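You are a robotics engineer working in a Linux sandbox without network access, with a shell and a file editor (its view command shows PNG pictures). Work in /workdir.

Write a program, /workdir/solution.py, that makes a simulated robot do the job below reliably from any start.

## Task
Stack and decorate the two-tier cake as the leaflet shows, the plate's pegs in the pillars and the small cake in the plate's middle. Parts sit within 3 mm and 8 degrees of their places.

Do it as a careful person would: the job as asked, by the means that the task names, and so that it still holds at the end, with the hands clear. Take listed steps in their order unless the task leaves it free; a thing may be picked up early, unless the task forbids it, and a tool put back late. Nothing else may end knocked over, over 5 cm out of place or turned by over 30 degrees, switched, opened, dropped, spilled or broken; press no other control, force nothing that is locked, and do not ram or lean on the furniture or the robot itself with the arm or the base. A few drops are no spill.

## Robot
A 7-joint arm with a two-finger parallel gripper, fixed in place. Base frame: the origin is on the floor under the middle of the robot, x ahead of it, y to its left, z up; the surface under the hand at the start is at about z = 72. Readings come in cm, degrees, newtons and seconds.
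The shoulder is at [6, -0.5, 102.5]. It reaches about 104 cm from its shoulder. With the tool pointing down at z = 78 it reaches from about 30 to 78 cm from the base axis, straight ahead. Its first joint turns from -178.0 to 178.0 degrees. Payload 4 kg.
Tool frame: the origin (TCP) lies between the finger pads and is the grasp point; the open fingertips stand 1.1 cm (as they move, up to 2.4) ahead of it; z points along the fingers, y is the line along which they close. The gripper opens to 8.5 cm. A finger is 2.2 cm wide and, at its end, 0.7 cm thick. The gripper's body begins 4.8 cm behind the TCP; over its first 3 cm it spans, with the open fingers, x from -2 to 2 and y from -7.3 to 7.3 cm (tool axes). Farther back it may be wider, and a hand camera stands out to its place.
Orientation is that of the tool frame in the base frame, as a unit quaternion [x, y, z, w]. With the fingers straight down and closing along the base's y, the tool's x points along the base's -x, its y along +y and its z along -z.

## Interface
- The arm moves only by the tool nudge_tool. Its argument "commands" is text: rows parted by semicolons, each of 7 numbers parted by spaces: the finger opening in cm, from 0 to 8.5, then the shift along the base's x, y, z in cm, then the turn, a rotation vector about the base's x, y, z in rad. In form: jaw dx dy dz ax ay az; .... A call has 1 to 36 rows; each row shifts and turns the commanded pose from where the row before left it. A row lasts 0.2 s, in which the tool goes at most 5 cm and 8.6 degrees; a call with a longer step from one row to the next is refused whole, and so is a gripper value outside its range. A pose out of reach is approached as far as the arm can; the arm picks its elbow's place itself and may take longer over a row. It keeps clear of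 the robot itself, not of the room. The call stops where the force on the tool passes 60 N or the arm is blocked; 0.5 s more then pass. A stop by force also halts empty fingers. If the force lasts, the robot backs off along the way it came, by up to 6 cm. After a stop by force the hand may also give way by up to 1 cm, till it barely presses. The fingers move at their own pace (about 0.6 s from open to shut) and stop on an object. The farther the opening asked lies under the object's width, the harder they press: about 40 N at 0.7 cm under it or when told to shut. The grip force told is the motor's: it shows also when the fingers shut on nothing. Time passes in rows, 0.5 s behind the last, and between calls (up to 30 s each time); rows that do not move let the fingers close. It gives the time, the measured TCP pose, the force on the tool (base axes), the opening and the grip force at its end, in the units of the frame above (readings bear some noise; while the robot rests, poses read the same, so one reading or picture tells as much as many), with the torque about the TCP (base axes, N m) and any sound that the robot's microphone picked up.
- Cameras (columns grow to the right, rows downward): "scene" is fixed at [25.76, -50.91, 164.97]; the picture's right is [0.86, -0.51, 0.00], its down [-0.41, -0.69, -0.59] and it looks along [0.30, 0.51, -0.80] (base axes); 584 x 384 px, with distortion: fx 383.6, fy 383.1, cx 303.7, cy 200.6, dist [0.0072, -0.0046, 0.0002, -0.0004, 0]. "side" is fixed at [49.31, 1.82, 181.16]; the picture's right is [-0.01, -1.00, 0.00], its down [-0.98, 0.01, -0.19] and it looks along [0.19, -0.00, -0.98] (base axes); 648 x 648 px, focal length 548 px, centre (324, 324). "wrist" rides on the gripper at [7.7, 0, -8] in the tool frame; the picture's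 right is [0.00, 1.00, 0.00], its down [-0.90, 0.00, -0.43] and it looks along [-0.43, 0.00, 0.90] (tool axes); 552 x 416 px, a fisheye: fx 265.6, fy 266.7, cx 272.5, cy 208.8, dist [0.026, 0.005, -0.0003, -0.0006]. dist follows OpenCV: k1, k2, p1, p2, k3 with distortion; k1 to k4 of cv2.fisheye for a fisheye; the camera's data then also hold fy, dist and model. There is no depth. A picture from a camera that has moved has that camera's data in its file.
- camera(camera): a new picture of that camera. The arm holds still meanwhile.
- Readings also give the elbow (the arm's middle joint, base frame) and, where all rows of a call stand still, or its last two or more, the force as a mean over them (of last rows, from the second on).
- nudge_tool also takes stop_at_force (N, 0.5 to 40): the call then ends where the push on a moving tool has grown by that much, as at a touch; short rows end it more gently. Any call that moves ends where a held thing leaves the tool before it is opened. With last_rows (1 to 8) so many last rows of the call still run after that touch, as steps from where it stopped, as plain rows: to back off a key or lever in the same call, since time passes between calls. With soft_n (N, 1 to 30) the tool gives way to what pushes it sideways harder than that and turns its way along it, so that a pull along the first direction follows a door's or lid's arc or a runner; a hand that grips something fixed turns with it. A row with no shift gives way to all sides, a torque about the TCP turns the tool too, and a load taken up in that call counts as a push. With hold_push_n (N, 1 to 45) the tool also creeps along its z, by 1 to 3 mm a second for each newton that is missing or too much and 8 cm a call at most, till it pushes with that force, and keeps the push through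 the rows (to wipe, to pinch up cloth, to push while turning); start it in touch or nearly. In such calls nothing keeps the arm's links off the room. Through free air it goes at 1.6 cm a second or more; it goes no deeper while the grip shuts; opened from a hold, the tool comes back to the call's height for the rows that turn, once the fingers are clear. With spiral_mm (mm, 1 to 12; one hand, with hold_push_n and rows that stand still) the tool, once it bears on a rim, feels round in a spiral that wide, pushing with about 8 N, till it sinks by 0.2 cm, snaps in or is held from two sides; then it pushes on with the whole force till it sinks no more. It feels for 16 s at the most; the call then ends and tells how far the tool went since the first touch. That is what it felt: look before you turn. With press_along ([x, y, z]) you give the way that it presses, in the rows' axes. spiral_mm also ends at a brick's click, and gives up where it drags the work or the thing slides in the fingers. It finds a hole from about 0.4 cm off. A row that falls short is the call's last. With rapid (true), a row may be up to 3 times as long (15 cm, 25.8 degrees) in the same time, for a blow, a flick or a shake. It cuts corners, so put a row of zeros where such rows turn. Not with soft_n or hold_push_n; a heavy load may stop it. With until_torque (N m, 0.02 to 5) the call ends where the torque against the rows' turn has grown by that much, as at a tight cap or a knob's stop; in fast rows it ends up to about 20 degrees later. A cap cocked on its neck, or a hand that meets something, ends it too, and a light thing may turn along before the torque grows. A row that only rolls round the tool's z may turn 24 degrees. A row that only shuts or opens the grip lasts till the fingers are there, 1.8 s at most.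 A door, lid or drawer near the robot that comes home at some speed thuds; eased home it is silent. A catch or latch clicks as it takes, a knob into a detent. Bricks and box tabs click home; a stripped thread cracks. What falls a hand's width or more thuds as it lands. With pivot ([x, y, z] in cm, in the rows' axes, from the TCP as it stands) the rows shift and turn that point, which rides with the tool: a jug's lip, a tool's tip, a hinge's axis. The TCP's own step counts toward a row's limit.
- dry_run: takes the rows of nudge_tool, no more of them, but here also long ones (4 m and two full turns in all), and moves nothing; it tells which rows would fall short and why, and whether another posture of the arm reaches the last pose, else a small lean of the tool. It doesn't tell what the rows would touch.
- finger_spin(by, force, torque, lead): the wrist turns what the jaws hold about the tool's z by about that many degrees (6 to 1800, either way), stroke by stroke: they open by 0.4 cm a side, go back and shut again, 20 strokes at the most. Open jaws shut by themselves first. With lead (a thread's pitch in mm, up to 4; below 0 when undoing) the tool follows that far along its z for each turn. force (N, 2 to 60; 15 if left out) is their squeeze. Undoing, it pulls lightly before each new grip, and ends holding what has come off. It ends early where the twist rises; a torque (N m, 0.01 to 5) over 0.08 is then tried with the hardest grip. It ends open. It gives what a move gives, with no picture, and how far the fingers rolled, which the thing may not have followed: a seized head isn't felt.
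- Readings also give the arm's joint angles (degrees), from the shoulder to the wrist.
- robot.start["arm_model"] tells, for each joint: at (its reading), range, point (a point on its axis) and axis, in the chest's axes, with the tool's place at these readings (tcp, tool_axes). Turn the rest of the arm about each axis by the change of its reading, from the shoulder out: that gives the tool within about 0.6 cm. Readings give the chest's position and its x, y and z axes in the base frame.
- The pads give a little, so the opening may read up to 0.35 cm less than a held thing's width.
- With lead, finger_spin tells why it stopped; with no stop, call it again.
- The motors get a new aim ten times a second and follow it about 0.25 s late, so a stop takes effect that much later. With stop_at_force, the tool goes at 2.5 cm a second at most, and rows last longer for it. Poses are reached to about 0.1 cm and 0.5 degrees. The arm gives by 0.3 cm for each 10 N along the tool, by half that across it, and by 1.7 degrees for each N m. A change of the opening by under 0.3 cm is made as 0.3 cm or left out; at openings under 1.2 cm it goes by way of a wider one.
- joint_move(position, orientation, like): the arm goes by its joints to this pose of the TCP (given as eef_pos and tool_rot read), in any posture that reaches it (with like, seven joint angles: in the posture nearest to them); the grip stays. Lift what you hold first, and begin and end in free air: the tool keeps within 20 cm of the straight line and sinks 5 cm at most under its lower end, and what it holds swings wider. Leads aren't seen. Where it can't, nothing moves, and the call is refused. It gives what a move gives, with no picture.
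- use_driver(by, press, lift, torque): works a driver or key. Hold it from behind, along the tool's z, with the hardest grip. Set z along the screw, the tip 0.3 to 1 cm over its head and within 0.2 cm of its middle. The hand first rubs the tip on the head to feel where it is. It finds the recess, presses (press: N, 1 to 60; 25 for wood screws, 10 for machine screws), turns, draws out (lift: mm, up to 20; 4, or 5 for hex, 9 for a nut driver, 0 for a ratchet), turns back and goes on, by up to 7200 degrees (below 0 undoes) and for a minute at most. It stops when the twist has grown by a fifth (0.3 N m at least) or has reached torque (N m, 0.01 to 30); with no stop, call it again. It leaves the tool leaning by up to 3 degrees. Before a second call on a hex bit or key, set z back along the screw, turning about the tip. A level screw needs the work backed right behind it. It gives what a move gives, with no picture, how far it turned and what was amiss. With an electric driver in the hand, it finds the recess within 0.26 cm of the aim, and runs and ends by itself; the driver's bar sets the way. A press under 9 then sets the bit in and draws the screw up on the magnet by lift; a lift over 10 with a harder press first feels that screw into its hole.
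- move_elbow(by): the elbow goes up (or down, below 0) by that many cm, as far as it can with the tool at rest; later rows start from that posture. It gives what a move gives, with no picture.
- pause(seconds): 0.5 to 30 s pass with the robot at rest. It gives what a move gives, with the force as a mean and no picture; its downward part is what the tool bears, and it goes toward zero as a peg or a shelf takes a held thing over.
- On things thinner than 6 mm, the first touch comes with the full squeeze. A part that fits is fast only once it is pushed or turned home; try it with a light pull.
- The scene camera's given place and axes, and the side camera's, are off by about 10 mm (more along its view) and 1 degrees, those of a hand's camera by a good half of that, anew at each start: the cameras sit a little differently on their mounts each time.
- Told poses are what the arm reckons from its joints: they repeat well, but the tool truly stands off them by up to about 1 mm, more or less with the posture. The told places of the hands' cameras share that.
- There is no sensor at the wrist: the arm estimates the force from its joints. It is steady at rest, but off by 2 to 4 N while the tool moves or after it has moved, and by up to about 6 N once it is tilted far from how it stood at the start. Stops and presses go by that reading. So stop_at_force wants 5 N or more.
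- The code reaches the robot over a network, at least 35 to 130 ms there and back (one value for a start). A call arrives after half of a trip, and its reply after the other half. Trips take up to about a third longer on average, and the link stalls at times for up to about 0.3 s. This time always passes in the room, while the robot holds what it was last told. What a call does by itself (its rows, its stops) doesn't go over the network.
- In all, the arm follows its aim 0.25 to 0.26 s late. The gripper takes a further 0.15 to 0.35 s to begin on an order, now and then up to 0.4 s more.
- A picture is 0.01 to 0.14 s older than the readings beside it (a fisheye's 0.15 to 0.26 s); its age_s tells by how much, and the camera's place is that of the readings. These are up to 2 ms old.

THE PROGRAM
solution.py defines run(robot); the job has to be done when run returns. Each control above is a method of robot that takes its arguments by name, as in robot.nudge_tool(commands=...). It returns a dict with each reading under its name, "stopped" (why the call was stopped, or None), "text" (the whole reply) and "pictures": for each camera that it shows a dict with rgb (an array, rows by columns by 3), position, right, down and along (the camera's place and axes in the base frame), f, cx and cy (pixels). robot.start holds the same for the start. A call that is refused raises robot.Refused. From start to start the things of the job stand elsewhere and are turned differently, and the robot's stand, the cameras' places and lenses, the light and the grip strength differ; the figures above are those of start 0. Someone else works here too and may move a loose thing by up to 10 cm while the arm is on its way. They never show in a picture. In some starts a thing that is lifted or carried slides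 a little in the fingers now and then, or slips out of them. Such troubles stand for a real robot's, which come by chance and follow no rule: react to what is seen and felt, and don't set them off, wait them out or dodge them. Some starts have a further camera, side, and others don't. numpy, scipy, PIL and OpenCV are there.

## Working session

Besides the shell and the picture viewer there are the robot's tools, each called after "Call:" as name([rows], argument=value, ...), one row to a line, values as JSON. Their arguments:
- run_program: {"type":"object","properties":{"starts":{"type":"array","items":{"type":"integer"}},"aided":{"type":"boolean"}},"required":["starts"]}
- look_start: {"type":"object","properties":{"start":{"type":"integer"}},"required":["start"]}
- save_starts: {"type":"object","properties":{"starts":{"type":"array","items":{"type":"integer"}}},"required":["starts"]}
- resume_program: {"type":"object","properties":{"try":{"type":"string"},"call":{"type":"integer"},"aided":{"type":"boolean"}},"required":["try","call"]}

Start 0 reads:
t: 0.0
eef_pos: [42.46, 17.69, 109.03]
tool_rot: [0.0, 1.0, 0.0, 0.0]
contact_force: [0.0, 0.0, 0.0]
torque: [0.0, 0.0, 0.0]
finger_gap: 8.52
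gripper_force: 0.0
joint angles: [-3.3, 16.6, -39.7, 82.7, 10.6, 84.4, 143.8]
elbow: [17.62, -1.39, 142.89]
chest position: [0.01, 0.02, 102.48]
chest axes: [[1.0, 0.0, 0.0], [0.0, 1.0, 0.0], [0.0, 0.0, 1.0]]
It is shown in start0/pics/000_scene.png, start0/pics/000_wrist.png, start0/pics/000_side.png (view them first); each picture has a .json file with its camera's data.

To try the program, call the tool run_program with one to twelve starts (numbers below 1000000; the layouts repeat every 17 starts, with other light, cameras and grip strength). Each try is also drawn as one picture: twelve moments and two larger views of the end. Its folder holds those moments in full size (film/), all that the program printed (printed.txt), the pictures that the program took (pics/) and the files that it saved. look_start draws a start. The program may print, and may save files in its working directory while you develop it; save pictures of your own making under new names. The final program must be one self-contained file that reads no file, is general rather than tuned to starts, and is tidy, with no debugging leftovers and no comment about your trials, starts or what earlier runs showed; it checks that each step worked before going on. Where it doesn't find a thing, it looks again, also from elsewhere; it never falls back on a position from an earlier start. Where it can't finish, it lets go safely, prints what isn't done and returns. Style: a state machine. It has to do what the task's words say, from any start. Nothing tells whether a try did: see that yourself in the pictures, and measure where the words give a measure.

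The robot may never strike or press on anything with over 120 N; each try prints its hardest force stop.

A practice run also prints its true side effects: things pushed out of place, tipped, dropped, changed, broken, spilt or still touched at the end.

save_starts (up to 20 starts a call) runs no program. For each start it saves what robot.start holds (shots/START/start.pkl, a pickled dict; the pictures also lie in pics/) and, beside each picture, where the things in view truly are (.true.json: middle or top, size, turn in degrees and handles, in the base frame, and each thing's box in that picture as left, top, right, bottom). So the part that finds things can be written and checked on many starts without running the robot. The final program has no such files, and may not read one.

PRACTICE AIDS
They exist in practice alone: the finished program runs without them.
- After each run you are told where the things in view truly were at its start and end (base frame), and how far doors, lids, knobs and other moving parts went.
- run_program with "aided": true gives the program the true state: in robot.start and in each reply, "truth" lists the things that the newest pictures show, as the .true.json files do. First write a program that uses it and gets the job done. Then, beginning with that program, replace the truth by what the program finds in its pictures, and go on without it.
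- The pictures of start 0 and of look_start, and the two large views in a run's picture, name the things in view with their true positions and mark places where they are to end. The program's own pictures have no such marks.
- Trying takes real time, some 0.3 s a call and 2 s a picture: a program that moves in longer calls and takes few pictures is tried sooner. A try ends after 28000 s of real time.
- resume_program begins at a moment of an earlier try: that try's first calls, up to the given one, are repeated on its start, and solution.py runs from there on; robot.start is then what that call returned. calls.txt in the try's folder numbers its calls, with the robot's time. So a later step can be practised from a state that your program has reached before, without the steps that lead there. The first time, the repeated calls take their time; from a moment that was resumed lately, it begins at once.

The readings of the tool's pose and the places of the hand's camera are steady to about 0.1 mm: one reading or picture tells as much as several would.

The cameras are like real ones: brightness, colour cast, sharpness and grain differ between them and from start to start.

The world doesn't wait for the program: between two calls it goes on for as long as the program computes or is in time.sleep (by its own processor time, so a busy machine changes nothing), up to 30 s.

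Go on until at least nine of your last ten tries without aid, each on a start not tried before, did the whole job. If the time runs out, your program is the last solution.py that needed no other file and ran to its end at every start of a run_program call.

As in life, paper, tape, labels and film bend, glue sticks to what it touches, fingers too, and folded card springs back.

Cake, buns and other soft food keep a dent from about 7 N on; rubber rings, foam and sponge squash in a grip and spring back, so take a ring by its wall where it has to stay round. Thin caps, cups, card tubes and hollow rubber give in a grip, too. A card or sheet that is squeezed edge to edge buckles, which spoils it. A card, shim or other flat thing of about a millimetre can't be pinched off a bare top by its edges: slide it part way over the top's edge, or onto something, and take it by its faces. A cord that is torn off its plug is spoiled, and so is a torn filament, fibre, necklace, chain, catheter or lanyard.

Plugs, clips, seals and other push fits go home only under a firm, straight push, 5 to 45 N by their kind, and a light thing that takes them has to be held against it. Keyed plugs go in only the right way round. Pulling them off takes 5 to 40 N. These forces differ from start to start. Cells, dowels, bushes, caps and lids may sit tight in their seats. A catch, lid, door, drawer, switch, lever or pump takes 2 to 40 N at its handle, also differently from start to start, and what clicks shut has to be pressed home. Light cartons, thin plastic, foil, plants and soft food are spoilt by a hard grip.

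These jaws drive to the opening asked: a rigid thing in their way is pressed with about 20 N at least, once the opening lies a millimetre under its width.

```bash
cd /workdir; ls -laR . | head -50; for f in start0/pics/*.json; do echo $f; cat $f; echo; done; nproc; python3 -c "import cv2, scipy, numpy; print(cv2.__version__, scipy.__version__, numpy.__version__)"
```

```text
.:
total 16
drwxr-xr-x  4 agent agent 4096 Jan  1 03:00 .
drwxr-xr-x 22 root  root  4096 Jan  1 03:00 ..
drwxr-xr-x  2 agent agent 4096 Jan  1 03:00 pics
drwxr-xr-x  3 agent agent 4096 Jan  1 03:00 start0

./pics:
total 8
drwxr-xr-x 2 agent agent 4096 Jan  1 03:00 .
drwxr-xr-x 4 agent agent 4096 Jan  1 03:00 ..

./start0:
total 12
drwxr-xr-x 3 agent agent 4096 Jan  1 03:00 .
drwxr-xr-x 4 agent agent 4096 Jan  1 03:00 ..
drwxr-xr-x 2 agent agent 4096 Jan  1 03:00 pics

./start0/pics:
total 1248
drwxr-xr-x 2 agent agent   4096 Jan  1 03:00 .
drwxr-xr-x 3 agent agent   4096 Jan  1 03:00 ..
-rw-r--r-- 1 agent agent    273 Jan  1  1970 000_scene.json
-rw-r--r-- 1 agent agent 343128 Jan  1  1970 000_scene.png
-rw-r--r-- 1 agent agent    195 Jan  1  1970 000_side.json
-rw-r--r-- 1 agent agent 538312 Jan  1  1970 000_side.png
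-rw-r--r-- 1 agent agent    268 Jan  1  1970 000_wrist.json
-rw-r--r-- 1 agent agent 370343 Jan  1  1970 000_wrist.png
start0/pics/000_scene.json
{"position": [25.76, -50.91, 164.97], "right": [0.8623, -0.5064, 0.0], "down": [-0.4072, -0.6933, -0.5946], "along": [0.3011, 0.5127, -0.804], "f": 383.6, "cx": 303.7, "cy": 200.6, "fy": 383.1, "dist": [0.0072, -0.0046, 0.0002, -0.0004, 0], "model": "radial", "age_s": 0.1}
start0/pics/000_side.json
{"position": [49.31, 1.82, 181.16], "right": [-0.0135, -0.9999, 0.0], "down": [-0.9816, 0.0133, -0.1905], "along": [0.1905, -0.0026, -0.9817], "f": 547.5, "cx": 324.0, "cy": 324.0, "age_s": 0.11}
start0/pics/000_wrist.json
{"position": [34.77, 17.73, 117.06], "right": [-0.0012, 1.0, 0.0003], "down": [0.9027, 0.0009, 0.4302], "along": [0.4302, 0.0007, -0.9027], "f": 265.6, "cx": 272.5, "cy": 208.8, "fy": 266.7, "dist": [0.026, 0.005, -0.0003, -0.0006], "model": "fisheye", "age_s": 0.193}
2
4.12.0 1.16.1 2.3.5
```

View /workdir/start0/pics/000_scene.png

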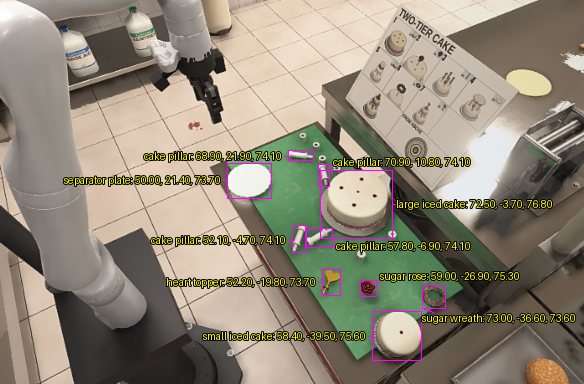

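View /workdir/start0/pics/000_wrist.png

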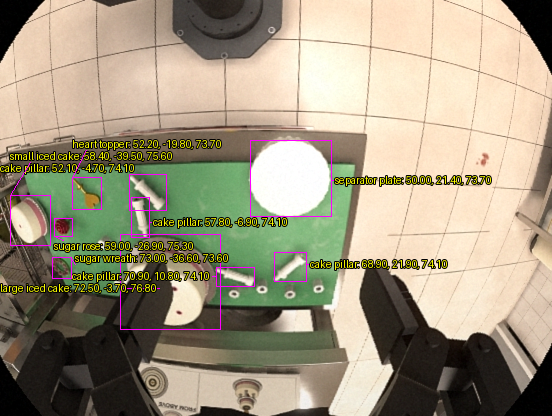

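View /workdir/start0/pics/000_side.png

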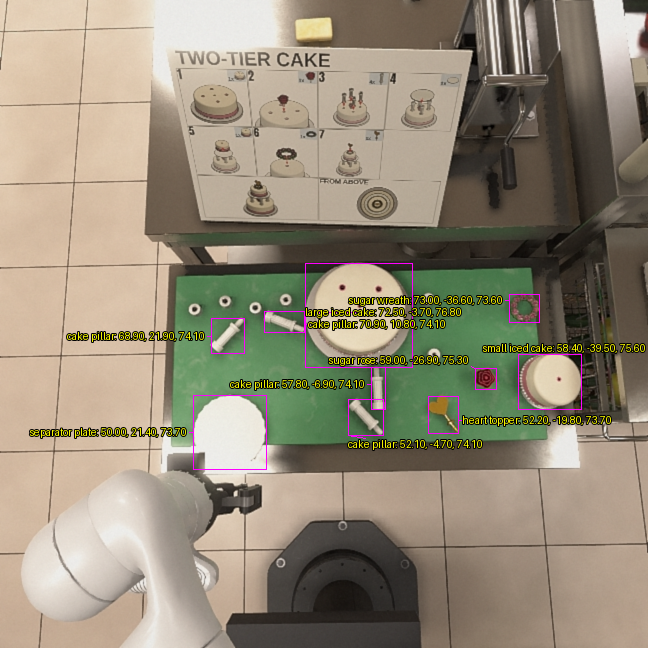

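Call:
save_starts(starts=[0,1,2,3,4,5,6,7,8,9,10,11,12,13,14,15,16])

```text
shots/0: start.pkl, pics/000_scene.true.json, pics/000_wrist.true.json, pics/000_side.true.json
shots/1: start.pkl, pics/000_scene.true.json, pics/000_wrist.true.json, pics/000_side.true.json
shots/2: start.pkl, pics/000_scene.true.json, pics/000_wrist.true.json, pics/000_side.true.json
shots/3: start.pkl, pics/000_scene.true.json, pics/000_wrist.true.json, pics/000_side.true.json
shots/4: start.pkl, pics/000_scene.true.json, pics/000_wrist.true.json, pics/000_side.true.json
shots/5: start.pkl, pics/000_scene.true.json, pics/000_wrist.true.json, pics/000_side.true.json
shots/6: start.pkl, pics/000_scene.true.json, pics/000_wrist.true.json, pics/000_side.true.json
shots/7: start.pkl, pics/000_scene.true.json, pics/000_wrist.true.json, pics/000_side.true.json
shots/8: start.pkl, pics/000_scene.true.json, pics/000_wrist.true.json, pics/000_side.true.json
shots/9: start.pkl, pics/000_scene.true.json, pics/000_wrist.true.json, pics/000_side.true.json
shots/10: start.pkl, pics/000_scene.true.json, pics/000_wrist.true.json, pics/000_side.true.json
shots/11: start.pkl, pics/000_scene.true.json, pics/000_wrist.true.json, pics/000_side.true.json
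shots/12: start.pkl, pics/000_scene.true.json, pics/000_wrist.true.json, pics/000_side.true.json
shots/13: start.pkl, pics/000_scene.true.json, pics/000_wrist.true.json, pics/000_side.true.json
shots/14: start.pkl, pics/000_scene.true.json, pics/000_wrist.true.json, pics/000_side.true.json
shots/15: start.pkl, pics/000_scene.true.json, pics/000_wrist.true.json, pics/000_side.true.json
shots/16: start.pkl, pics/000_scene.true.json, pics/000_wrist.true.json, pics/000_side.true.json
```

```bash
cd /workdir; ls -R shots/0 shots/1; cat shots/0/pics/000_side.true.json; python3 -c "
import pickle
d=pickle.load(open('shots/0/start.pkl','rb'))
for k,v in d.items():
    if k=='pictures':
        for c,p in v.items(): print(c,{a:(b if a!='rgb' else b.shape) for a,b in p.items()})
    else: print(k,v)
"
```

```text
shots/0:
pics
start.pkl

shots/0/pics:
000_scene.json
000_scene.png
000_scene.true.json
000_side.json
000_side.png
000_side.true.json
000_wrist.json
000_wrist.png
000_wrist.true.json

shots/1:
pics
start.pkl

shots/1/pics:
000_scene.json
000_scene.png
000_scene.true.json
000_side.json
000_side.png
000_side.true.json
000_wrist.json
000_wrist.png
000_wrist.true.json
{"time_s": 0.0, "things": [{"name": "large iced cake", "centre": [72.5, -3.7, 76.8], "size": [21.0, 21.0, 7.7], "yaw": -4.0, "tilt": 0, "foot_top_z": [73.0, 80.7], "box": [305, 263, 412, 367]}, {"name": "cake pillar", "centre": [70.9, 10.8, 74.1], "size": [2.3, 2.3, 8.0], "yaw": 157.0, "tilt": 91, "foot_top_z": [72.6, 75.7], "box": [264, 311, 304, 332]}, {"name": "cake pillar", "centre": [68.9, 21.9, 74.1], "size": [2.3, 2.3, 8.0], "yaw": -133.0, "tilt": 91, "foot_top_z": [72.6, 75.7], "box": [211, 318, 244, 353]}, {"name": "cake pillar", "centre": [57.8, -6.9, 74.1], "size": [2.3, 2.3, 8.0], "yaw": -88.0, "tilt":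 91, "foot_top_z": [72.6, 75.7], "box": [371, 367, 385, 409]}, {"name": "cake pillar", "centre": [52.1, -4.7, 74.1], "size": [2.3, 2.3, 8.0], "yaw": 131.0, "tilt": 91, "foot_top_z": [72.6, 75.7], "box": [348, 399, 383, 435]}, {"name": "sugar rose", "centre": [59.0, -26.9, 75.3], "size": [3.6, 3.6, 4.7], "yaw": 50.0, "tilt": 0, "foot_top_z": [73.0, 77.7], "box": [475, 368, 496, 389]}, {"name": "separator plate", "centre": [50.0, 21.4, 73.7], "size": [13.6, 13.6, 1.5], "yaw": -135.0, "tilt": 0, "foot_top_z": [73.0, 74.5], "box": [193, 395, 266, 469]}, {"name": "small iced cake", "centre": [58.4, -39.5, 75.6], "size": [10.6, 10.6, 5.3], "yaw": -118.0, "tilt": 11, "foot_top_z": [71.6, 79.5], "box": [518, 354, 581, 409]}, {"name": "sugar wreath", "centre": [73.0, -36.6, 73.6], "size": [5.6, 5.6, 1.2], "yaw": 149.0, "tilt": 0, "foot_top_z": [73.0, 74.2], "box": [509, 294, 539, 322]}, {"name": "heart topper", "centre": [52.2, -19.8, 73.7], "size": [4.2, 1.6, 7.3], "yaw": 122.0, "tilt": 96, "foot_top_z": [72.5, 74.8], "box": [428, 396, 458, 433]}]}stopped None
text t: 0.0
eef_pos: [42.46, 17.69, 109.03]
tool_rot: [0.0, 1.0, 0.0, 0.0]
contact_force: [0.0, 0.0, 0.0]
torque: [0.0, 0.0, 0.0]
finger_gap: 8.52
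gripper_force: 0.0
joint angles: [-3.3, 16.6, -39.7, 82.7, 10.6, 84.4, 143.8]
elbow: [17.62, -1.39, 142.89]
chest position: [0.01, 0.02, 102.48]
chest axes: [[1.0, 0.0, 0.0], [0.0, 1.0, 0.0], [0.0, 0.0, 1.0]]
t 0.0
eef_pos [42.46, 17.69, 109.03]
tool_rot [0.0, 1.0, 0.0, 0.0]
contact_force [0.0, 0.0, 0.0]
torque [0.0, 0.0, 0.0]
finger_gap 8.52
gripper_force 0.0
joint angles [-3.3, 16.6, -39.7, 82.7, 10.6, 84.4, 143.8]
elbow [17.62, -1.39, 142.89]
chest position [0.01, 0.02, 102.48]
chest axes [[1.0, 0.0, 0.0], [0.0, 1.0, 0.0], [0.0, 0.0, 1.0]]
scene {'position': array([ 25.76, -50.91, 164.97]), 'right': array([ 0.8623, -0.5064,  0.    ]), 'down': array([-0.4072, -0.6933, -0.5946]), 'along': array([ 0.3011,  0.5127, -0.804 ]), 'f': 383.6, 'cx': 303.7, 'cy': 200.6, 'fy': 383.1, 'dist': array([ 0.0072, -0.0046,  0.0002, -0.0004,  0.    ]), 'model': 'radial', 'age_s': 0.1, 'rgb': (384, 584, 3)}
wrist {'position': array([ 34.77,  17.73, 117.06]), 'right': array([-1.2e-03,  1.0e+00,  3.0e-04]), 'down': array([9.027e-01, 9.000e-04, 4.302e-01]), 'along': array([ 4.302e-01,  7.000e-04, -9.027e-01]), 'f': 265.6, 'cx': 272.5, 'cy': 208.8, 'fy': 266.7, 'dist': array([ 0.026 ,  0.005 , -0.0003, -0.0006]), 'model': 'fisheye', 'age_s': 0.193, 'rgb': (416, 552, 3)}
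side {'position': array([ 49.31,   1.82, 181.16]), 'right': array([-0.0135, -0.9999,  0.    ]), 'down': array([-0.9816,  0.0133, -0.1905]), 'along': array([ 0.1905, -0.0026, -0.9817]), 'f': 547.5, 'cx': 324.0, 'cy': 324.0, 'age_s': 0.11, 'rgb': (648, 648, 3)}
arm_model {'at': [-3.31, 16.64, -39.72, 82.71, 10.57, 84.43, 143.79], 'range': [[-175.0, 175.0], [-126.0, 126.0], [-175.0, 175.0], [2.0, 145.0], [-175.0, 175.0], [-117.0, 117.0], [-175.0, 175.0]], 'point': [[6.0, 0.0, -12.84], [5.97, -0.54, 0.0], [11.95, -1.52, 20.16], [17.6, -1.36, 40.43], [33.97, 11.42, 38.53], [42.46, 17.67, 37.5], [42.45, 17.69, 20.75]], 'axis': [[0.0, 0.0, 1.0], [0.0578, 0.9983, 0.0], [-0.2859, 0.0165, -0.9581], [-0.5668, 0.8033, 0.183], [-0.8027, -0.5884, 0.097], [-0.5912, 0.8065, 0.0005], [0.0002, -0.0004, 1.0]], 'slides': [False, False, False, False, False, False, False], 'tcp': [42.45, 17.69, 6.55], 'tool_axes': [[-1.0, -0.0006, 0.0002], [-0.0006, 1.0, 0.0004], [-0.0002, 0.0004, -1.0]]}
```

```bash
cd /workdir; python3 -c "
import json,pickle
for s in range(17):
    d=pickle.load(open(f'shots/{s}/start.pkl','rb'))
    print('== start',s,d['eef_pos'],d['tool_rot'],d['chest position'],d['joint angles'],list(d['pictures']))
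    seen={}
    for c in ['side','scene','wrist']:
        t=json.load(open(f'shots/{s}/pics/000_{c}.true.json'))
        for th in t['things']:
            seen[(th['name'],tuple(th['centre']))]=th
    for k,th in sorted(seen.items()):
        print('   ',th['name'].ljust(18),th['centre'],th['size'],th['yaw'],th['tilt'],th['foot_top_z'], {a:b for a,b in th.items() if a not in ('name','centre','size','yaw','tilt','foot_top_z','box')} or '')
"
```

```text
== start 0 [42.46, 17.69, 109.03] [0.0, 1.0, 0.0, 0.0] [0.01, 0.02, 102.48] [-3.3, 16.6, -39.7, 82.7, 10.6, 84.4, 143.8] ['scene', 'wrist', 'side']
    cake pillar        [52.1, -4.7, 74.1] [2.3, 2.3, 8.0] 131.0 91 [72.6, 75.7] 
    cake pillar        [57.8, -6.9, 74.1] [2.3, 2.3, 8.0] -88.0 91 [72.6, 75.7] 
    cake pillar        [68.9, 21.9, 74.1] [2.3, 2.3, 8.0] -133.0 91 [72.6, 75.7] 
    cake pillar        [70.9, 10.8, 74.1] [2.3, 2.3, 8.0] 157.0 91 [72.6, 75.7] 
    heart topper       [52.2, -19.8, 73.7] [4.2, 1.6, 7.3] 122.0 96 [72.5, 74.8] 
    large iced cake    [72.5, -3.7, 76.8] [21.0, 21.0, 7.7] -4.0 0 [73.0, 80.7] 
    separator plate    [50.0, 21.4, 73.7] [13.6, 13.6, 1.5] -135.0 0 [73.0, 74.5] 
    small iced cake    [58.4, -39.5, 75.6] [10.6, 10.6, 5.3] -118.0 11 [71.6, 79.5] 
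    sugar rose         [59.0, -26.9, 75.3] [3.6, 3.6, 4.7] 50.0 0 [73.0, 77.7] 
    sugar wreath       [73.0, -36.6, 73.6] [5.6, 5.6, 1.2] 149.0 0 [73.0, 74.2] 
== start 1 [40.34, -33.1, 109.31] [0.0, 1.0, 0.0, 0.0] [-0.01, -0.01, 102.47] [-30.9, 23.1, 21.5, 69.6, -8.3, 88.7, -129.0] ['scene', 'wrist', 'side']
    cake pillar        [54.4, -21.0, 74.1] [2.3, 2.3, 8.0] -43.0 90 [72.8, 75.5] 
    cake pillar        [56.8, 26.9, 74.1] [2.3, 2.3, 8.0] 176.0 91 [72.6, 75.7] 
    cake pillar        [59.1, 10.1, 74.1] [2.3, 2.3, 8.0] 160.0 91 [72.6, 75.7] 
    cake pillar        [60.4, 19.5, 74.1] [2.3, 2.3, 8.0] -151.0 90 [72.5, 75.7] 
    doughnut tray      [57.5, -68.0, 87.8] [30.0, 20.0, 1.6] -90.0 0 [87.0, 88.6] 
    heart topper       [59.9, -23.0, 73.7] [4.2, 1.6, 7.3] 75.0 96 [72.5, 74.8] 
    large iced cake    [51.5, -5.3, 76.8] [21.0, 21.0, 7.7] -92.0 0 [73.0, 80.7] 
    separator plate    [43.4, 15.4, 73.7] [13.6, 13.6, 1.5] -165.0 0 [73.0, 74.5] 
    small iced cake    [39.9, -37.8, 75.6] [10.6, 10.6, 5.3] 95.0 0 [73.0, 78.3] 
    sugar rose         [45.2, -21.1, 75.3] [3.6, 3.6, 4.7] 22.0 0 [73.0, 77.7] 
    sugar wreath       [58.4, -35.8, 73.6] [5.6, 5.6, 1.2] -177.0 0 [73.0, 74.2] Traceback (most recent call last):
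  File "<string>", line 12, in <module>
    print('   ',th['name'].ljust(18),th['centre'],th['size'],th['yaw'],th['tilt'],th['foot_top_z'], {a:b for a,b in th.items() if a not in ('name','centre','size','yaw','tilt','foot_top_z','box')} or '')
                                                  ~~^^^^^^^^
KeyError: 'size'
```

```bash
cd /workdir; mkdir -p v; python3 -c "
import cv2,numpy as np
ims=[cv2.imread(f'shots/{s}/pics/000_side.png') for s in range(17)]
print([i.shape for i in ims])
for k in range(3):
    sub=[cv2.resize(i,(648,648)) for i in ims[k*6:k*6+6]]
    while len(sub)<6: sub.append(np.zeros_like(sub[0]))
    cv2.imwrite(f'v/side{k}.png',np.vstack([np.hstack(sub[:3]),np.hstack(sub[3:])]))
im=ims[0]
cv2.imwrite('v/leaf0.png',cv2.resize(im[40:235,165:485],None,fx=5,fy=5,interpolation=cv2.INTER_CUBIC))
cv2.imwrite('v/mat0.png',cv2.resize(im[250:480,155:595],None,fx=4,fy=4,interpolation=cv2.INTER_CUBIC))
"
```

```text
[(648, 648, 3), (648, 648, 3), (648, 648, 3), (648, 648, 3), (648, 648, 3), (648, 648, 3), (648, 648, 3), (648, 648, 3), (648, 648, 3), (648, 648, 3), (648, 648, 3), (648, 648, 3), (648, 648, 3), (648, 648, 3), (648, 648, 3), (648, 648, 3), (648, 648, 3)]
```

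```bash
cd /workdir; python3 -c "
import json,pickle
for s in range(17):
    d=pickle.load(open(f'shots/{s}/start.pkl','rb'))
    print('== start',s,d['eef_pos'],d['chest position'],d['arm_model']['point'][1],list(d['pictures']), d['pictures']['scene']['position'])
    seen={}
    for c in ['side','scene','wrist']:
        t=json.load(open(f'shots/{s}/pics/000_{c}.true.json'))
        for th in t['things']:
            if 'centre' in th and 'size' in th: seen[(th['name'],tuple(th['centre']))]=th
            else: print('   ??',th)
    print('  ',' | '.join(f\"{th['name'].split()[0][:2]+th['name'].split()[-1][:5]} {th['centre'][0]:.0f},{th['centre'][1]:.0f},{th['centre'][2]} y{th['yaw']:.0f} t{th['tilt']}\" for k,th in sorted(seen.items())))
    print('  ',{th['name'].split()[0][:2]+th['name'].split()[-1][:5]:th['size'] for th in seen.values()})
"
```

```text
== start 0 [42.46, 17.69, 109.03] [0.01, 0.02, 102.48] [5.97, -0.54, 0.0] ['scene', 'wrist', 'side'] [ 25.76 -50.91 164.97]
   capilla 52,-5,74.1 y131 t91 | capilla 58,-7,74.1 y-88 t91 | capilla 69,22,74.1 y-133 t91 | capilla 71,11,74.1 y157 t91 | hetoppe 52,-20,73.7 y122 t96 | lacake 72,-4,76.8 y-4 t0 | seplate 50,21,73.7 y-135 t0 | smcake 58,-40,75.6 y-118 t11 | surose 59,-27,75.3 y50 t0 | suwreat 73,-37,73.6 y149 t0
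   {'lacake': [21.0, 21.0, 7.7], 'capilla': [2.3, 2.3, 8.0], 'surose': [3.6, 3.6, 4.7], 'seplate': [13.6, 13.6, 1.5], 'smcake': [10.6, 10.6, 5.3], 'suwreat': [5.6, 5.6, 1.2], 'hetoppe': [4.2, 1.6, 7.3]}
== start 1 [40.34, -33.1, 109.31] [-0.01, -0.01, 102.47] [5.72, -0.46, 0.0] ['scene', 'wrist', 'side'] [ -3.26  58.33 184.99]
   ?? {'name': 'sugared doughnut', 'centre': [52.8, -61.9, 88.8], 'corners': [[56.2, -61.0, 88.3], [51.9, -58.4, 88.3], [49.3, -62.7, 88.3], [53.6, -65.3, 88.3]], 'top_z': 91.2, 'box': [614, 271, 648, 310]}
   ?? {'name': 'sugared doughnut', 'centre': [62.0, -62.1, 88.8], 'corners': [[65.5, -61.2, 88.3], [61.1, -58.7, 88.3], [58.6, -63.0, 88.3], [62.9, -65.6, 88.3]], 'top_z': 91.2, 'box': [602, 223, 645, 262]}
   ?? {'name': 'sugared doughnut', 'centre': [52.8, -61.9, 88.8], 'corners': [[56.2, -61.0, 88.3], [51.9, -58.4, 88.3], [49.3, -62.7, 88.3], [53.6, -65.3, 88.3]], 'top_z': 91.2, 'box': [443, 81, 468, 101]}
   ?? {'name': 'sugared doughnut', 'centre': [62.0, -62.1, 88.8], 'corners': [[65.5, -61.2, 88.3], [61.1, -58.7, 88.3], [58.6, -63.0, 88.3], [62.9, -65.6, 88.3]], 'top_z': 91.2, 'box': [417, 65, 441, 86]}
   ?? {'name': 'sugared doughnut', 'centre': [52.8, -61.9, 88.8], 'corners': [[56.2, -61.0, 88.3], [51.9, -58.4, 88.3], [49.3, -62.7, 88.3], [53.6, -65.3, 88.3]], 'top_z': 91.2, 'box': [61, 219, 105, 267]}
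   ?? {'name': 'sugared doughnut', 'centre': [62.0, -62.1, 88.8], 'corners': [[65.5, -61.2, 88.3], [61.1, -58.7, 88.3], [58.6, -63.0, 88.3], [62.9, -65.6, 88.3]], 'top_z': 91.2, 'box': [79, 267, 122, 310]}
   capilla 54,-21,74.1 y-43 t90 | capilla 57,27,74.1 y176 t91 | capilla 59,10,74.1 y160 t91 | capilla 60,20,74.1 y-151 t90 | dotray 58,-68,87.8 y-90 t0 | hetoppe 60,-23,73.7 y75 t96 | lacake 52,-5,76.8 y-92 t0 | seplate 43,15,73.7 y-165 t0 | smcake 40,-38,75.6 y95 t0 | surose 45,-21,75.3 y22 t0 | suwreat 58,-36,73.6 y-177 t0
   {'lacake': [21.0, 21.0, 7.7], 'capilla': [2.3, 2.3, 8.0], 'surose': [3.6, 3.6, 4.7], 'seplate': [13.6, 13.6, 1.5], 'smcake': [10.6, 10.6, 5.3], 'suwreat': [5.6, 5.6, 1.2], 'hetoppe': [4.2, 1.6, 7.3], 'dotray': [30.0, 20.0, 1.6]}
== start 2 [44.64, -7.31, 103.32] [-0.01, -0.0, 102.5] [5.66, 0.42, 0.0] ['scene', 'wrist', 'side'] [ 11.7   57.12 152.64]
   ?? {'name': 'pasta roller crank', 'centre': [80.3, -24.5, 92.8], 'handles': [[78.8, -24.5, 91.5]], 'moves': 'turns', 'axis': [-1.0, 0.0, 0.0], 'pivot': [86.8, -24.5, 100.0], 'now': -0.0, 'shut_open': [0.0, 360.0]}
   ?? {'name': 'pasta roller crank', 'centre': [80.3, -24.5, 92.8], 'handles': [[78.8, -24.5, 91.5]], 'moves': 'turns', 'axis': [-1.0, 0.0, 0.0], 'pivot': [86.8, -24.5, 100.0], 'now': -0.0, 'shut_open': [0.0, 360.0], 'box': [272, 36, 306, 82]}
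   ?? {'name': 'pasta roller crank', 'centre': [80.3, -24.5, 92.8], 'handles': [[78.8, -24.5, 91.5]], 'moves': 'turns', 'axis': [-1.0, 0.0, 0.0], 'pivot': [86.8, -24.5, 100.0], 'now': -0.0, 'shut_open': [0.0, 360.0], 'box': [159, 371, 181, 404]}
   capilla 49,14,74.1 y121 t91 | capilla 51,18,74.1 y-61 t91 | capilla 52,30,74.1 y-90 t91 | capilla 55,14,74.1 y-158 t91 | grboard 47,1,73.6 y-89 t0 | hetoppe 51,-13,73.7 y56 t96 | lacake 45,1,76.8 y-89 t0 | seplate 35,27,73.7 y101 t0 | smcake 46,-26,75.6 y-171 t0 | surose 31,9,75.3 y9 t0 | suwreat 58,-26,73.6 y110 t0 | twleafl 84,10,100.7 y-96 t1
   {'lacake': [21.0, 21.0, 7.7], 'capilla': [2.3, 2.3, 8.0], 'surose': [3.6, 3.6, 4.7], 'seplate': [13.6, 13.6, 1.5], 'smcake': [10.6, 10.6, 5.3], 'suwreat': [5.6, 5.6, 1.2], 'hetoppe': [4.2, 1.6, 7.3], 'grboard': [72.0, 34.0, 3.2], 'twleafl': [42.0, 19.3, 26.5]}
== start 3 [44.38, -13.25, 110.43] [0.0, -0.0, 102.47] [6.04, -0.54, 0.0] ['scene', 'wrist', 'side'] [-12.66  78.9  153.28]
   capilla 48,26,74.1 y-73 t91 | capilla 54,9,74.1 y124 t91 | capilla 55,24,74.1 y-147 t91 | capilla 59,18,74.1 y61 t91 | grboard 54,-8,73.6 y-90 t0 | hetoppe 55,-24,73.7 y-14 t96 | lacake 52,-8,76.8 y-90 t0 | seplate 41,14,73.7 y-81 t0 | smcake 44,-30,75.6 y-41 t0 | surose 60,-43,75.3 y-32 t0 | suwreat 64,-30,73.6 y-69 t0
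   {'lacake': [21.0, 21.0, 7.7], 'capilla': [2.3, 2.3, 8.0], 'surose': [3.6, 3.6, 4.7], 'seplate': [13.6, 13.6, 1.5], 'smcake': [10.6, 10.6, 5.3], 'suwreat': [5.6, 5.6, 1.2], 'hetoppe': [4.2, 1.6, 7.3], 'grboard': [72.0, 34.0, 3.2]}
== start 4 [44.74, -10.42, 110.51] [0.0, 0.01, 102.48] [5.98, -0.54, 0.0] ['scene', 'wrist', 'side'] [ 14.56  39.22 163.87]
   capilla 47,1,74.1 y178 t91 | capilla 65,16,74.1 y74 t91 | capilla 68,22,74.1 y-25 t91 | capilla 72,22,77.2 y-89 t0 | grboard 62,2,73.6 y-89 t0 | hetoppe 69,-13,73.7 y39 t96 | lacake 65,2,76.8 y95 t0 | seplate 55,31,73.7 y114 t0 | smcake 53,-24,75.6 y60 t0 | surose 52,-12,75.3 y-89 t0 | suwreat 71,-32,73.6 y119 t0
   {'lacake': [21.0, 21.0, 7.7], 'capilla': [2.3, 2.3, 8.0], 'surose': [3.6, 3.6, 4.7], 'seplate': [13.6, 13.6, 1.5], 'smcake': [10.6, 10.6, 5.3], 'suwreat': [5.6, 5.6, 1.2], 'hetoppe': [4.2, 1.6, 7.3], 'grboard': [72.0, 34.0, 3.2]}
== start 5 [33.26, -31.72, 104.51] [0.02, 0.01, 102.46] [5.6, -0.36, 0.0] ['scene', 'wrist', 'side'] [ 31.19  37.43 166.  ]
   capilla 63,-17,74.1 y128 t91 | capilla 74,25,74.1 y15 t91 | capilla 77,-9,74.1 y-99 t91 | capilla 78,-2,74.1 y-122 t91 | hetoppe 75,-23,73.7 y-115 t96 | lacake 59,-6,76.8 y175 t0 | seplate 57,16,73.7 y-136 t0 | smcake 55,-33,75.6 y-154 t0 | surose 69,-37,75.3 y10 t0 | suwreat 76,-36,73.6 y-56 t0
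   {'lacake': [21.0, 21.0, 7.7], 'capilla': [2.3, 2.3, 8.0], 'surose': [3.6, 3.6, 4.7], 'seplate': [13.6, 13.6, 1.5], 'smcake': [10.6, 10.6, 5.3], 'suwreat': [5.6, 5.6, 1.2], 'hetoppe': [4.2, 1.6, 7.3]}
== start 6 [49.3, -22.85, 102.84] [-0.0, 0.0, 102.48] [5.95, -0.53, 0.0] ['scene', 'wrist', 'side'] [  7.48  42.01 142.77]
   ?? {'name': 'pasta roller crank', 'centre': [80.3, -39.5, 92.8], 'handles': [[78.8, -39.5, 91.5]], 'moves': 'turns', 'axis': [-1.0, 0.0, 0.0], 'pivot': [86.8, -39.5, 100.0], 'now': -0.0, 'shut_open': [0.0, 360.0]}
   ?? {'name': 'pasta roller crank', 'centre': [80.3, -39.5, 92.8], 'handles': [[78.8, -39.5, 91.5]], 'moves': 'turns', 'axis': [-1.0, 0.0, 0.0], 'pivot': [86.8, -39.5, 100.0], 'now': -0.0, 'shut_open': [0.0, 360.0], 'box': [293, 32, 328, 80]}
   ?? {'name': 'pasta roller crank', 'centre': [80.3, -39.5, 92.8], 'handles': [[78.8, -39.5, 91.5]], 'moves': 'turns', 'axis': [-1.0, 0.0, 0.0], 'pivot': [86.8, -39.5, 100.0], 'now': -0.0, 'shut_open': [0.0, 360.0], 'box': [144, 358, 181, 422]}
   capilla 55,4,74.1 y-25 t90 | capilla 55,19,74.1 y115 t90 | capilla 55,-1,74.1 y-57 t90 | capilla 59,15,74.1 y-73 t90 | grboard 48,-14,73.6 y-90 t0 | hetoppe 41,-33,73.7 y141 t96 | lacake 47,-14,76.8 y-90 t0 | seplate 43,10,73.7 y-170 t0 | smcake 41,-43,75.6 y-104 t0 | surose 48,-29,75.5 y-90 t0 | suwreat 56,-32,73.6 y90 t0 | twleafl 83,-5,100.6 y-97 t1
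   {'lacake': [21.0, 21.0, 7.7], 'capilla': [2.3, 2.3, 8.0], 'surose': [3.6, 3.6, 4.7], 'seplate': [13.6, 13.6, 1.5], 'smcake': [10.6, 10.6, 5.3], 'suwreat': [5.6, 5.6, 1.2], 'hetoppe': [4.2, 1.6, 7.3], 'grboard': [72.0, 34.0, 3.2], 'twleafl': [42.0, 19.3, 26.5]}
== start 7 [42.15, 18.35, 100.87] [0.0, -0.01, 102.48] [5.98, -0.54, 0.0] ['scene', 'wrist', 'side'] [ 55.15 -55.75 157.87]
   capilla 63,34,74.1 y-55 t91 | capilla 64,26,74.1 y-2 t90 | capilla 68,23,74.1 y5 t91 | capilla 69,31,74.1 y55 t91 | grboard 61,1,73.6 y-91 t0 | hetoppe 67,-14,73.7 y37 t96 | lacake 60,1,76.8 y-91 t0 | seplate 49,27,73.7 y-75 t0 | smcake 53,-17,75.6 y3 t0 | surose 56,-34,75.3 y80 t0 | suwreat 70,-29,73.6 y87 t0
   {'lacake': [21.0, 21.0, 7.7], 'capilla': [2.3, 2.3, 8.0], 'surose': [3.6, 3.6, 4.7], 'seplate': [13.6, 13.6, 1.5], 'smcake': [10.6, 10.6, 5.3], 'suwreat': [5.6, 5.6, 1.2], 'hetoppe': [4.2, 1.6, 7.3], 'grboard': [72.0, 34.0, 3.2]}
== start 8 [52.47, -14.23, 100.47] [-0.01, -0.0, 102.48] [6.05, -0.53, 0.0] ['scene', 'wrist', 'side'] [ -3.97  40.25 148.55]
   ?? {'name': 'pasta roller crank', 'centre': [80.3, -29.5, 92.8], 'handles': [[78.8, -29.5, 91.5]], 'moves': 'turns', 'axis': [-1.0, 0.0, 0.0], 'pivot': [86.8, -29.5, 100.0], 'now': -0.0, 'shut_open': [0.0, 360.0], 'box': [344, 552, 453, 631]}
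   ?? {'name': 'bench cloth', 'centre': [92.3, -1.3, 87.1], 'corners': [[99.2, 6.3, 87.1], [85.5, 7.1, 87.3], [85.0, -8.7, 87.1], [98.7, -9.5, 87.1]], 'top_z': 87.4, 'own_corners': [[85.5, 7.1, 87.3], [85.0, -8.7, 87.1], [98.7, -9.5, 87.1], [99.2, 6.3, 87.1]], 'lies_open': 1.0, 'box': [556, 400, 642, 512]}
   ?? {'name': 'pasta roller crank', 'centre': [80.3, -29.5, 92.8], 'handles': [[78.8, -29.5, 91.5]], 'moves': 'turns', 'axis': [-1.0, 0.0, 0.0], 'pivot': [86.8, -29.5, 100.0], 'now': -0.0, 'shut_open': [0.0, 360.0], 'box': [322, 36, 339, 80]}
   ?? {'name': 'bench cloth', 'centre': [92.3, -1.3, 87.1], 'corners': [[99.2, 6.3, 87.1], [85.5, 7.1, 87.3], [85.0, -8.7, 87.1], [98.7, -9.5, 87.1]], 'top_z': 87.4, 'own_corners': [[85.5, 7.1, 87.3], [85.0, -8.7, 87.1], [98.7, -9.5, 87.1], [99.2, 6.3, 87.1]], 'lies_open': 1.0}
   ?? {'name': 'pasta roller crank', 'centre': [80.3, -29.5, 92.8], 'handles': [[78.8, -29.5, 91.5]], 'moves': 'turns', 'axis': [-1.0, 0.0, 0.0], 'pivot': [86.8, -29.5, 100.0], 'now': -0.0, 'shut_open': [0.0, 360.0], 'box': [146, 354, 179, 403]}
   ?? {'name': 'bench cloth', 'centre': [92.3, -1.3, 87.1], 'corners': [[99.2, 6.3, 87.1], [85.5, 7.1, 87.3], [85.0, -8.7, 87.1], [98.7, -9.5, 87.1]], 'top_z': 87.4, 'own_corners': [[85.5, 7.1, 87.3], [85.0, -8.7, 87.1], [98.7, -9.5, 87.1], [99.2, 6.3, 87.1]], 'lies_open': 1.0}
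   capilla 51,16,74.1 y122 t91 | capilla 56,29,74.1 y142 t91 | capilla 56,10,74.1 y-59 t90 | capilla 58,23,74.1 y-16 t91 | grboard 49,-4,73.6 y-92 t0 | hetoppe 42,-39,73.3 y171 t90 | lacake 52,-4,76.8 y87 t0 | seplate 42,22,73.7 y-55 t0 | smcake 56,-25,75.6 y157 t0 | surose 51,-35,75.3 y97 t0 | suwreat 58,-37,73.6 y-27 t0 | twleafl 82,10,100.6 y-85 t1
   {'lacake': [21.0, 21.0, 7.7], 'capilla': [2.3, 2.3, 8.0], 'surose': [3.6, 3.6, 4.7], 'seplate': [13.6, 13.6, 1.5], 'smcake': [10.6, 10.6, 5.3], 'suwreat': [5.6, 5.6, 1.2], 'hetoppe': [4.2, 1.6, 7.3], 'grboard': [72.0, 34.0, 3.2], 'twleafl': [42.0, 19.3, 26.5]}
== start 9 [44.33, 12.14, 106.18] [0.01, -0.01, 102.49] [5.77, -0.49, 0.0] ['scene', 'wrist', 'side'] [ 35.2  -58.12 156.63]
   capilla 63,32,74.0 y-156 t95 | capilla 64,18,74.1 y150 t91 | capilla 68,29,77.2 y-90 t0 | capilla 70,15,74.1 y-59 t90 | grboard 59,-2,73.6 y-90 t0 | hetoppe 64,-23,73.7 y171 t96 | lacake 58,-2,76.8 y-90 t0 | seplate 51,21,73.7 y166 t0 | smcake 43,-29,75.6 y-174 t0 | surose 69,-28,75.3 y-109 t0 | suwreat 68,-36,73.6 y-180 t0
   {'lacake': [21.0, 21.0, 7.7], 'capilla': [2.3, 2.3, 8.0], 'surose': [3.6, 3.6, 4.7], 'seplate': [13.6, 13.6, 1.5], 'smcake': [10.6, 10.6, 5.3], 'suwreat': [5.6, 5.6, 1.2], 'hetoppe': [4.2, 1.6, 7.3], 'grboard': [72.0, 34.0, 3.2]}
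== start 10 [42.94, -3.56, 109.91] [0.01, 0.0, 102.49] [6.44, -0.31, 0.0] ['scene', 'wrist', 'side'] [ 31.97  57.11 154.12]
   capilla 55,19,74.1 y32 t91 | capilla 59,26,74.1 y-111 t91 | capilla 62,31,77.2 y-89 t0 | capilla 66,19,74.1 y-22 t91 | grboard 54,-0,73.6 y-89 t0 | hetoppe 62,-25,73.7 y-23 t96 | lacake 62,-0,76.8 y172 t0 | seplate 43,24,73.7 y-48 t0 | smcake 46,-30,75.6 y-98 t0 | surose 48,-16,75.3 y-34 t0 | suwreat 40,-19,73.6 y88 t0
   {'lacake': [21.0, 21.0, 7.7], 'capilla': [2.3, 2.3, 8.0], 'surose': [3.6, 3.6, 4.7], 'seplate': [13.6, 13.6, 1.5], 'smcake': [10.6, 10.6, 5.3], 'suwreat': [5.6, 5.6, 1.2], 'hetoppe': [4.2, 1.6, 7.3], 'grboard': [72.0, 34.0, 3.2]}
== start 11 [46.42, 20.03, 101.03] [0.01, 0.0, 102.47] [6.0, -0.54, 0.0] ['scene', 'wrist', 'side'] [ 42.46 -69.23 153.8 ]
   capilla 72,13,74.1 y28 t91 | capilla 72,-8,74.1 y8 t91 | capilla 74,8,74.1 y-66 t91 | capilla 75,18,74.1 y1 t91 | hetoppe 74,-22,73.7 y41 t96 | lacake 58,-8,76.8 y87 t0 | seplate 54,16,73.7 y-101 t0 | smcake 54,-30,75.6 y-125 t0 | surose 75,-1,75.3 y144 t0 | suwreat 74,-43,73.6 y6 t0
   {'lacake': [21.0, 21.0, 7.7], 'capilla': [2.3, 2.3, 8.0], 'surose': [3.6, 3.6, 4.7], 'seplate': [13.6, 13.6, 1.5], 'smcake': [10.6, 10.6, 5.3], 'suwreat': [5.6, 5.6, 1.2], 'hetoppe': [4.2, 1.6, 7.3]}
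== start 12 [37.33, -33.05, 102.65] [-0.01, -0.02, 102.48] [5.61, -0.37, 0.0] ['scene', 'wrist', 'side'] [ -5.03  68.59 164.32]
   ?? {'name': 'sugared doughnut', 'centre': [62.8, -61.9, 88.8], 'corners': [[66.2, -61.0, 88.3], [61.9, -58.4, 88.3], [59.3, -62.7, 88.3], [63.6, -65.3, 88.3]], 'top_z': 91.2}
   ?? {'name': 'sugared doughnut', 'centre': [62.8, -61.9, 88.8], 'corners': [[66.2, -61.0, 88.3], [61.9, -58.4, 88.3], [59.3, -62.7, 88.3], [63.6, -65.3, 88.3]], 'top_z': 91.2, 'box': [420, 89, 445, 108]}
   ?? {'name': 'sugared doughnut', 'centre': [62.8, -61.9, 88.8], 'corners': [[66.2, -61.0, 88.3], [61.9, -58.4, 88.3], [59.3, -62.7, 88.3], [63.6, -65.3, 88.3]], 'top_z': 91.2, 'box': [69, 313, 110, 346]}
   capilla 67,10,74.1 y156 t91 | capilla 71,7,74.1 y8 t91 | capilla 72,18,74.1 y-37 t91 | capilla 74,12,77.2 y-93 t0 | hetoppe 65,-23,73.7 y121 t96 | lacake 62,-6,76.8 y-93 t0 | seplate 53,15,73.7 y-117 t0 | smcake 60,-38,75.6 y-99 t0 | surose 49,-29,75.3 y-24 t0 | suwreat 70,-32,73.6 y-93 t0
   {'lacake': [21.0, 21.0, 7.7], 'capilla': [2.3, 2.3, 8.0], 'surose': [3.6, 3.6, 4.7], 'seplate': [13.6, 13.6, 1.5], 'smcake': [10.6, 10.6, 5.3], 'suwreat': [5.6, 5.6, 1.2], 'hetoppe': [4.2, 1.6, 7.3]}
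== start 13 [33.1, -31.91, 101.88] [0.01, -0.01, 102.48] [5.6, -0.35, 0.0] ['scene', 'wrist', 'side'] [ 16.95  58.31 141.91]
   ?? {'name': 'sugared doughnut', 'centre': [47.8, -66.9, 88.8], 'corners': [[51.2, -66.0, 88.3], [46.9, -63.4, 88.3], [44.3, -67.7, 88.3], [48.6, -70.3, 88.3]], 'top_z': 91.2, 'box': [506, 97, 545, 136]}
   ?? {'name': 'sugared doughnut', 'centre': [57.0, -67.1, 88.8], 'corners': [[60.5, -66.3, 88.3], [56.1, -63.7, 88.3], [53.5, -68.0, 88.3], [57.9, -70.6, 88.3]], 'top_z': 91.2, 'box': [475, 63, 513, 101]}
   ?? {'name': 'sugared doughnut', 'centre': [47.8, -66.9, 88.8], 'corners': [[51.2, -66.0, 88.3], [46.9, -63.4, 88.3], [44.3, -67.7, 88.3], [48.6, -70.3, 88.3]], 'top_z': 91.2, 'box': [375, 62, 397, 79]}
   ?? {'name': 'sugared doughnut', 'centre': [57.0, -67.1, 88.8], 'corners': [[60.5, -66.3, 88.3], [56.1, -63.7, 88.3], [53.5, -68.0, 88.3], [57.9, -70.6, 88.3]], 'top_z': 91.2, 'box': [349, 57, 371, 74]}
   ?? {'name': 'sugared doughnut', 'centre': [47.8, -66.9, 88.8], 'corners': [[51.2, -66.0, 88.3], [46.9, -63.4, 88.3], [44.3, -67.7, 88.3], [48.6, -70.3, 88.3]], 'top_z': 91.2, 'box': [14, 252, 60, 305]}
   ?? {'name': 'sugared doughnut', 'centre': [57.0, -67.1, 88.8], 'corners': [[60.5, -66.3, 88.3], [56.1, -63.7, 88.3], [53.5, -68.0, 88.3], [57.9, -70.6, 88.3]], 'top_z': 91.2, 'box': [39, 297, 72, 319]}
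   capilla 36,2,74.1 y-72 t91 | capilla 37,7,74.1 y92 t91 | capilla 55,16,74.1 y3 t91 | capilla 59,15,77.2 y-89 t0 | grboard 49,-10,73.6 y-89 t0 | hetoppe 53,-39,73.7 y-18 t96 | lacake 54,-10,76.8 y150 t0 | seplate 39,20,73.7 y-20 t0 | smcake 35,-42,75.6 y-135 t0 | surose 43,-29,75.3 y-36 t0 | suwreat 60,-34,73.6 y-173 t0
   {'lacake': [21.0, 21.0, 7.7], 'capilla': [2.3, 2.3, 8.0], 'surose': [3.6, 3.6, 4.7], 'seplate': [13.6, 13.6, 1.5], 'smcake': [10.6, 10.6, 5.3], 'suwreat': [5.6, 5.6, 1.2], 'hetoppe': [4.2, 1.6, 7.3], 'grboard': [72.0, 34.0, 3.2]}
== start 14 [45.75, 4.44, 102.67] [0.02, 0.01, 102.47] [5.65, -0.41, 0.0] ['scene', 'wrist', 'side'] [ 23.3   59.8  140.93]
   capilla 59,27,74.0 y-177 t96 | capilla 60,19,74.1 y-28 t90 | capilla 62,8,74.1 y138 t91 | capilla 64,18,77.2 y-90 t0 | grboard 53,-8,73.6 y-90 t0 | hetoppe 64,-22,76.9 y-90 t0 | lacake 52,-8,76.8 y-90 t0 | seplate 43,18,73.7 y124 t0 | smcake 40,-37,75.6 y-153 t0 | surose 52,-33,75.3 y98 t0 | suwreat 59,-31,73.6 y-45 t0 | twleafl 89,-2,100.6 y-90 t1
   {'lacake': [21.0, 21.0, 7.7], 'capilla': [2.3, 2.3, 8.0], 'surose': [3.6, 3.6, 4.7], 'seplate': [13.6, 13.6, 1.5], 'smcake': [10.6, 10.6, 5.3], 'suwreat': [5.6, 5.6, 1.2], 'hetoppe': [4.2, 1.6, 7.3], 'grboard': [72.0, 34.0, 3.2], 'twleafl': [42.0, 19.3, 26.5]}
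== start 15 [45.9, 3.59, 110.01] [-0.01, 0.0, 102.47] [5.63, -0.39, 0.0] ['scene', 'wrist', 'side'] [ 19.15  85.63 179.32]
   capilla 62,32,74.1 y-77 t91 | capilla 62,23,74.1 y-66 t91 | capilla 68,28,74.1 y20 t90 | capilla 68,36,74.1 y-85 t91 | grboard 59,2,73.6 y-90 t0 | hetoppe 69,-30,73.7 y-88 t96 | lacake 58,2,76.8 y-90 t0 | seplate 44,30,73.7 y-132 t0 | smcake 48,-25,75.6 y-7 t0 | surose 56,-34,74.3 y-107 t0 | suwreat 64,-22,73.6 y-126 t0
   {'lacake': [21.0, 21.0, 7.7], 'capilla': [2.3, 2.3, 8.0], 'surose': [3.6, 3.6, 4.7], 'seplate': [13.6, 13.6, 1.5], 'smcake': [10.6, 10.6, 5.3], 'suwreat': [5.6, 5.6, 1.2], 'hetoppe': [4.2, 1.6, 7.3], 'grboard': [72.0, 34.0, 3.2]}
== start 16 [47.18, 26.9, 100.97] [0.01, -0.01, 102.49] [6.19, -0.5, 0.0] ['scene', 'wrist', 'side'] [ 11.32 -74.27 143.74]
   capilla 51,14,74.1 y147 t91 | capilla 54,23,74.0 y175 t95 | capilla 58,22,74.1 y-8 t91 | capilla 59,11,74.1 y125 t91 | hetoppe 50,-30,73.7 y-92 t96 | lacake 51,-11,76.8 y-91 t0 | seplate 40,9,73.7 y83 t0 | smcake 46,-39,75.6 y-55 t0 | surose 58,-25,75.3 y58 t0 | suwreat 63,-44,73.6 y-52 t0
   {'lacake': [21.0, 21.0, 7.7], 'capilla': [2.3, 2.3, 8.0], 'surose': [3.6, 3.6, 4.7], 'seplate': [13.6, 13.6, 1.5], 'smcake': [10.6, 10.6, 5.3], 'suwreat': [5.6, 5.6, 1.2], 'hetoppe': [4.2, 1.6, 7.3]}
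```

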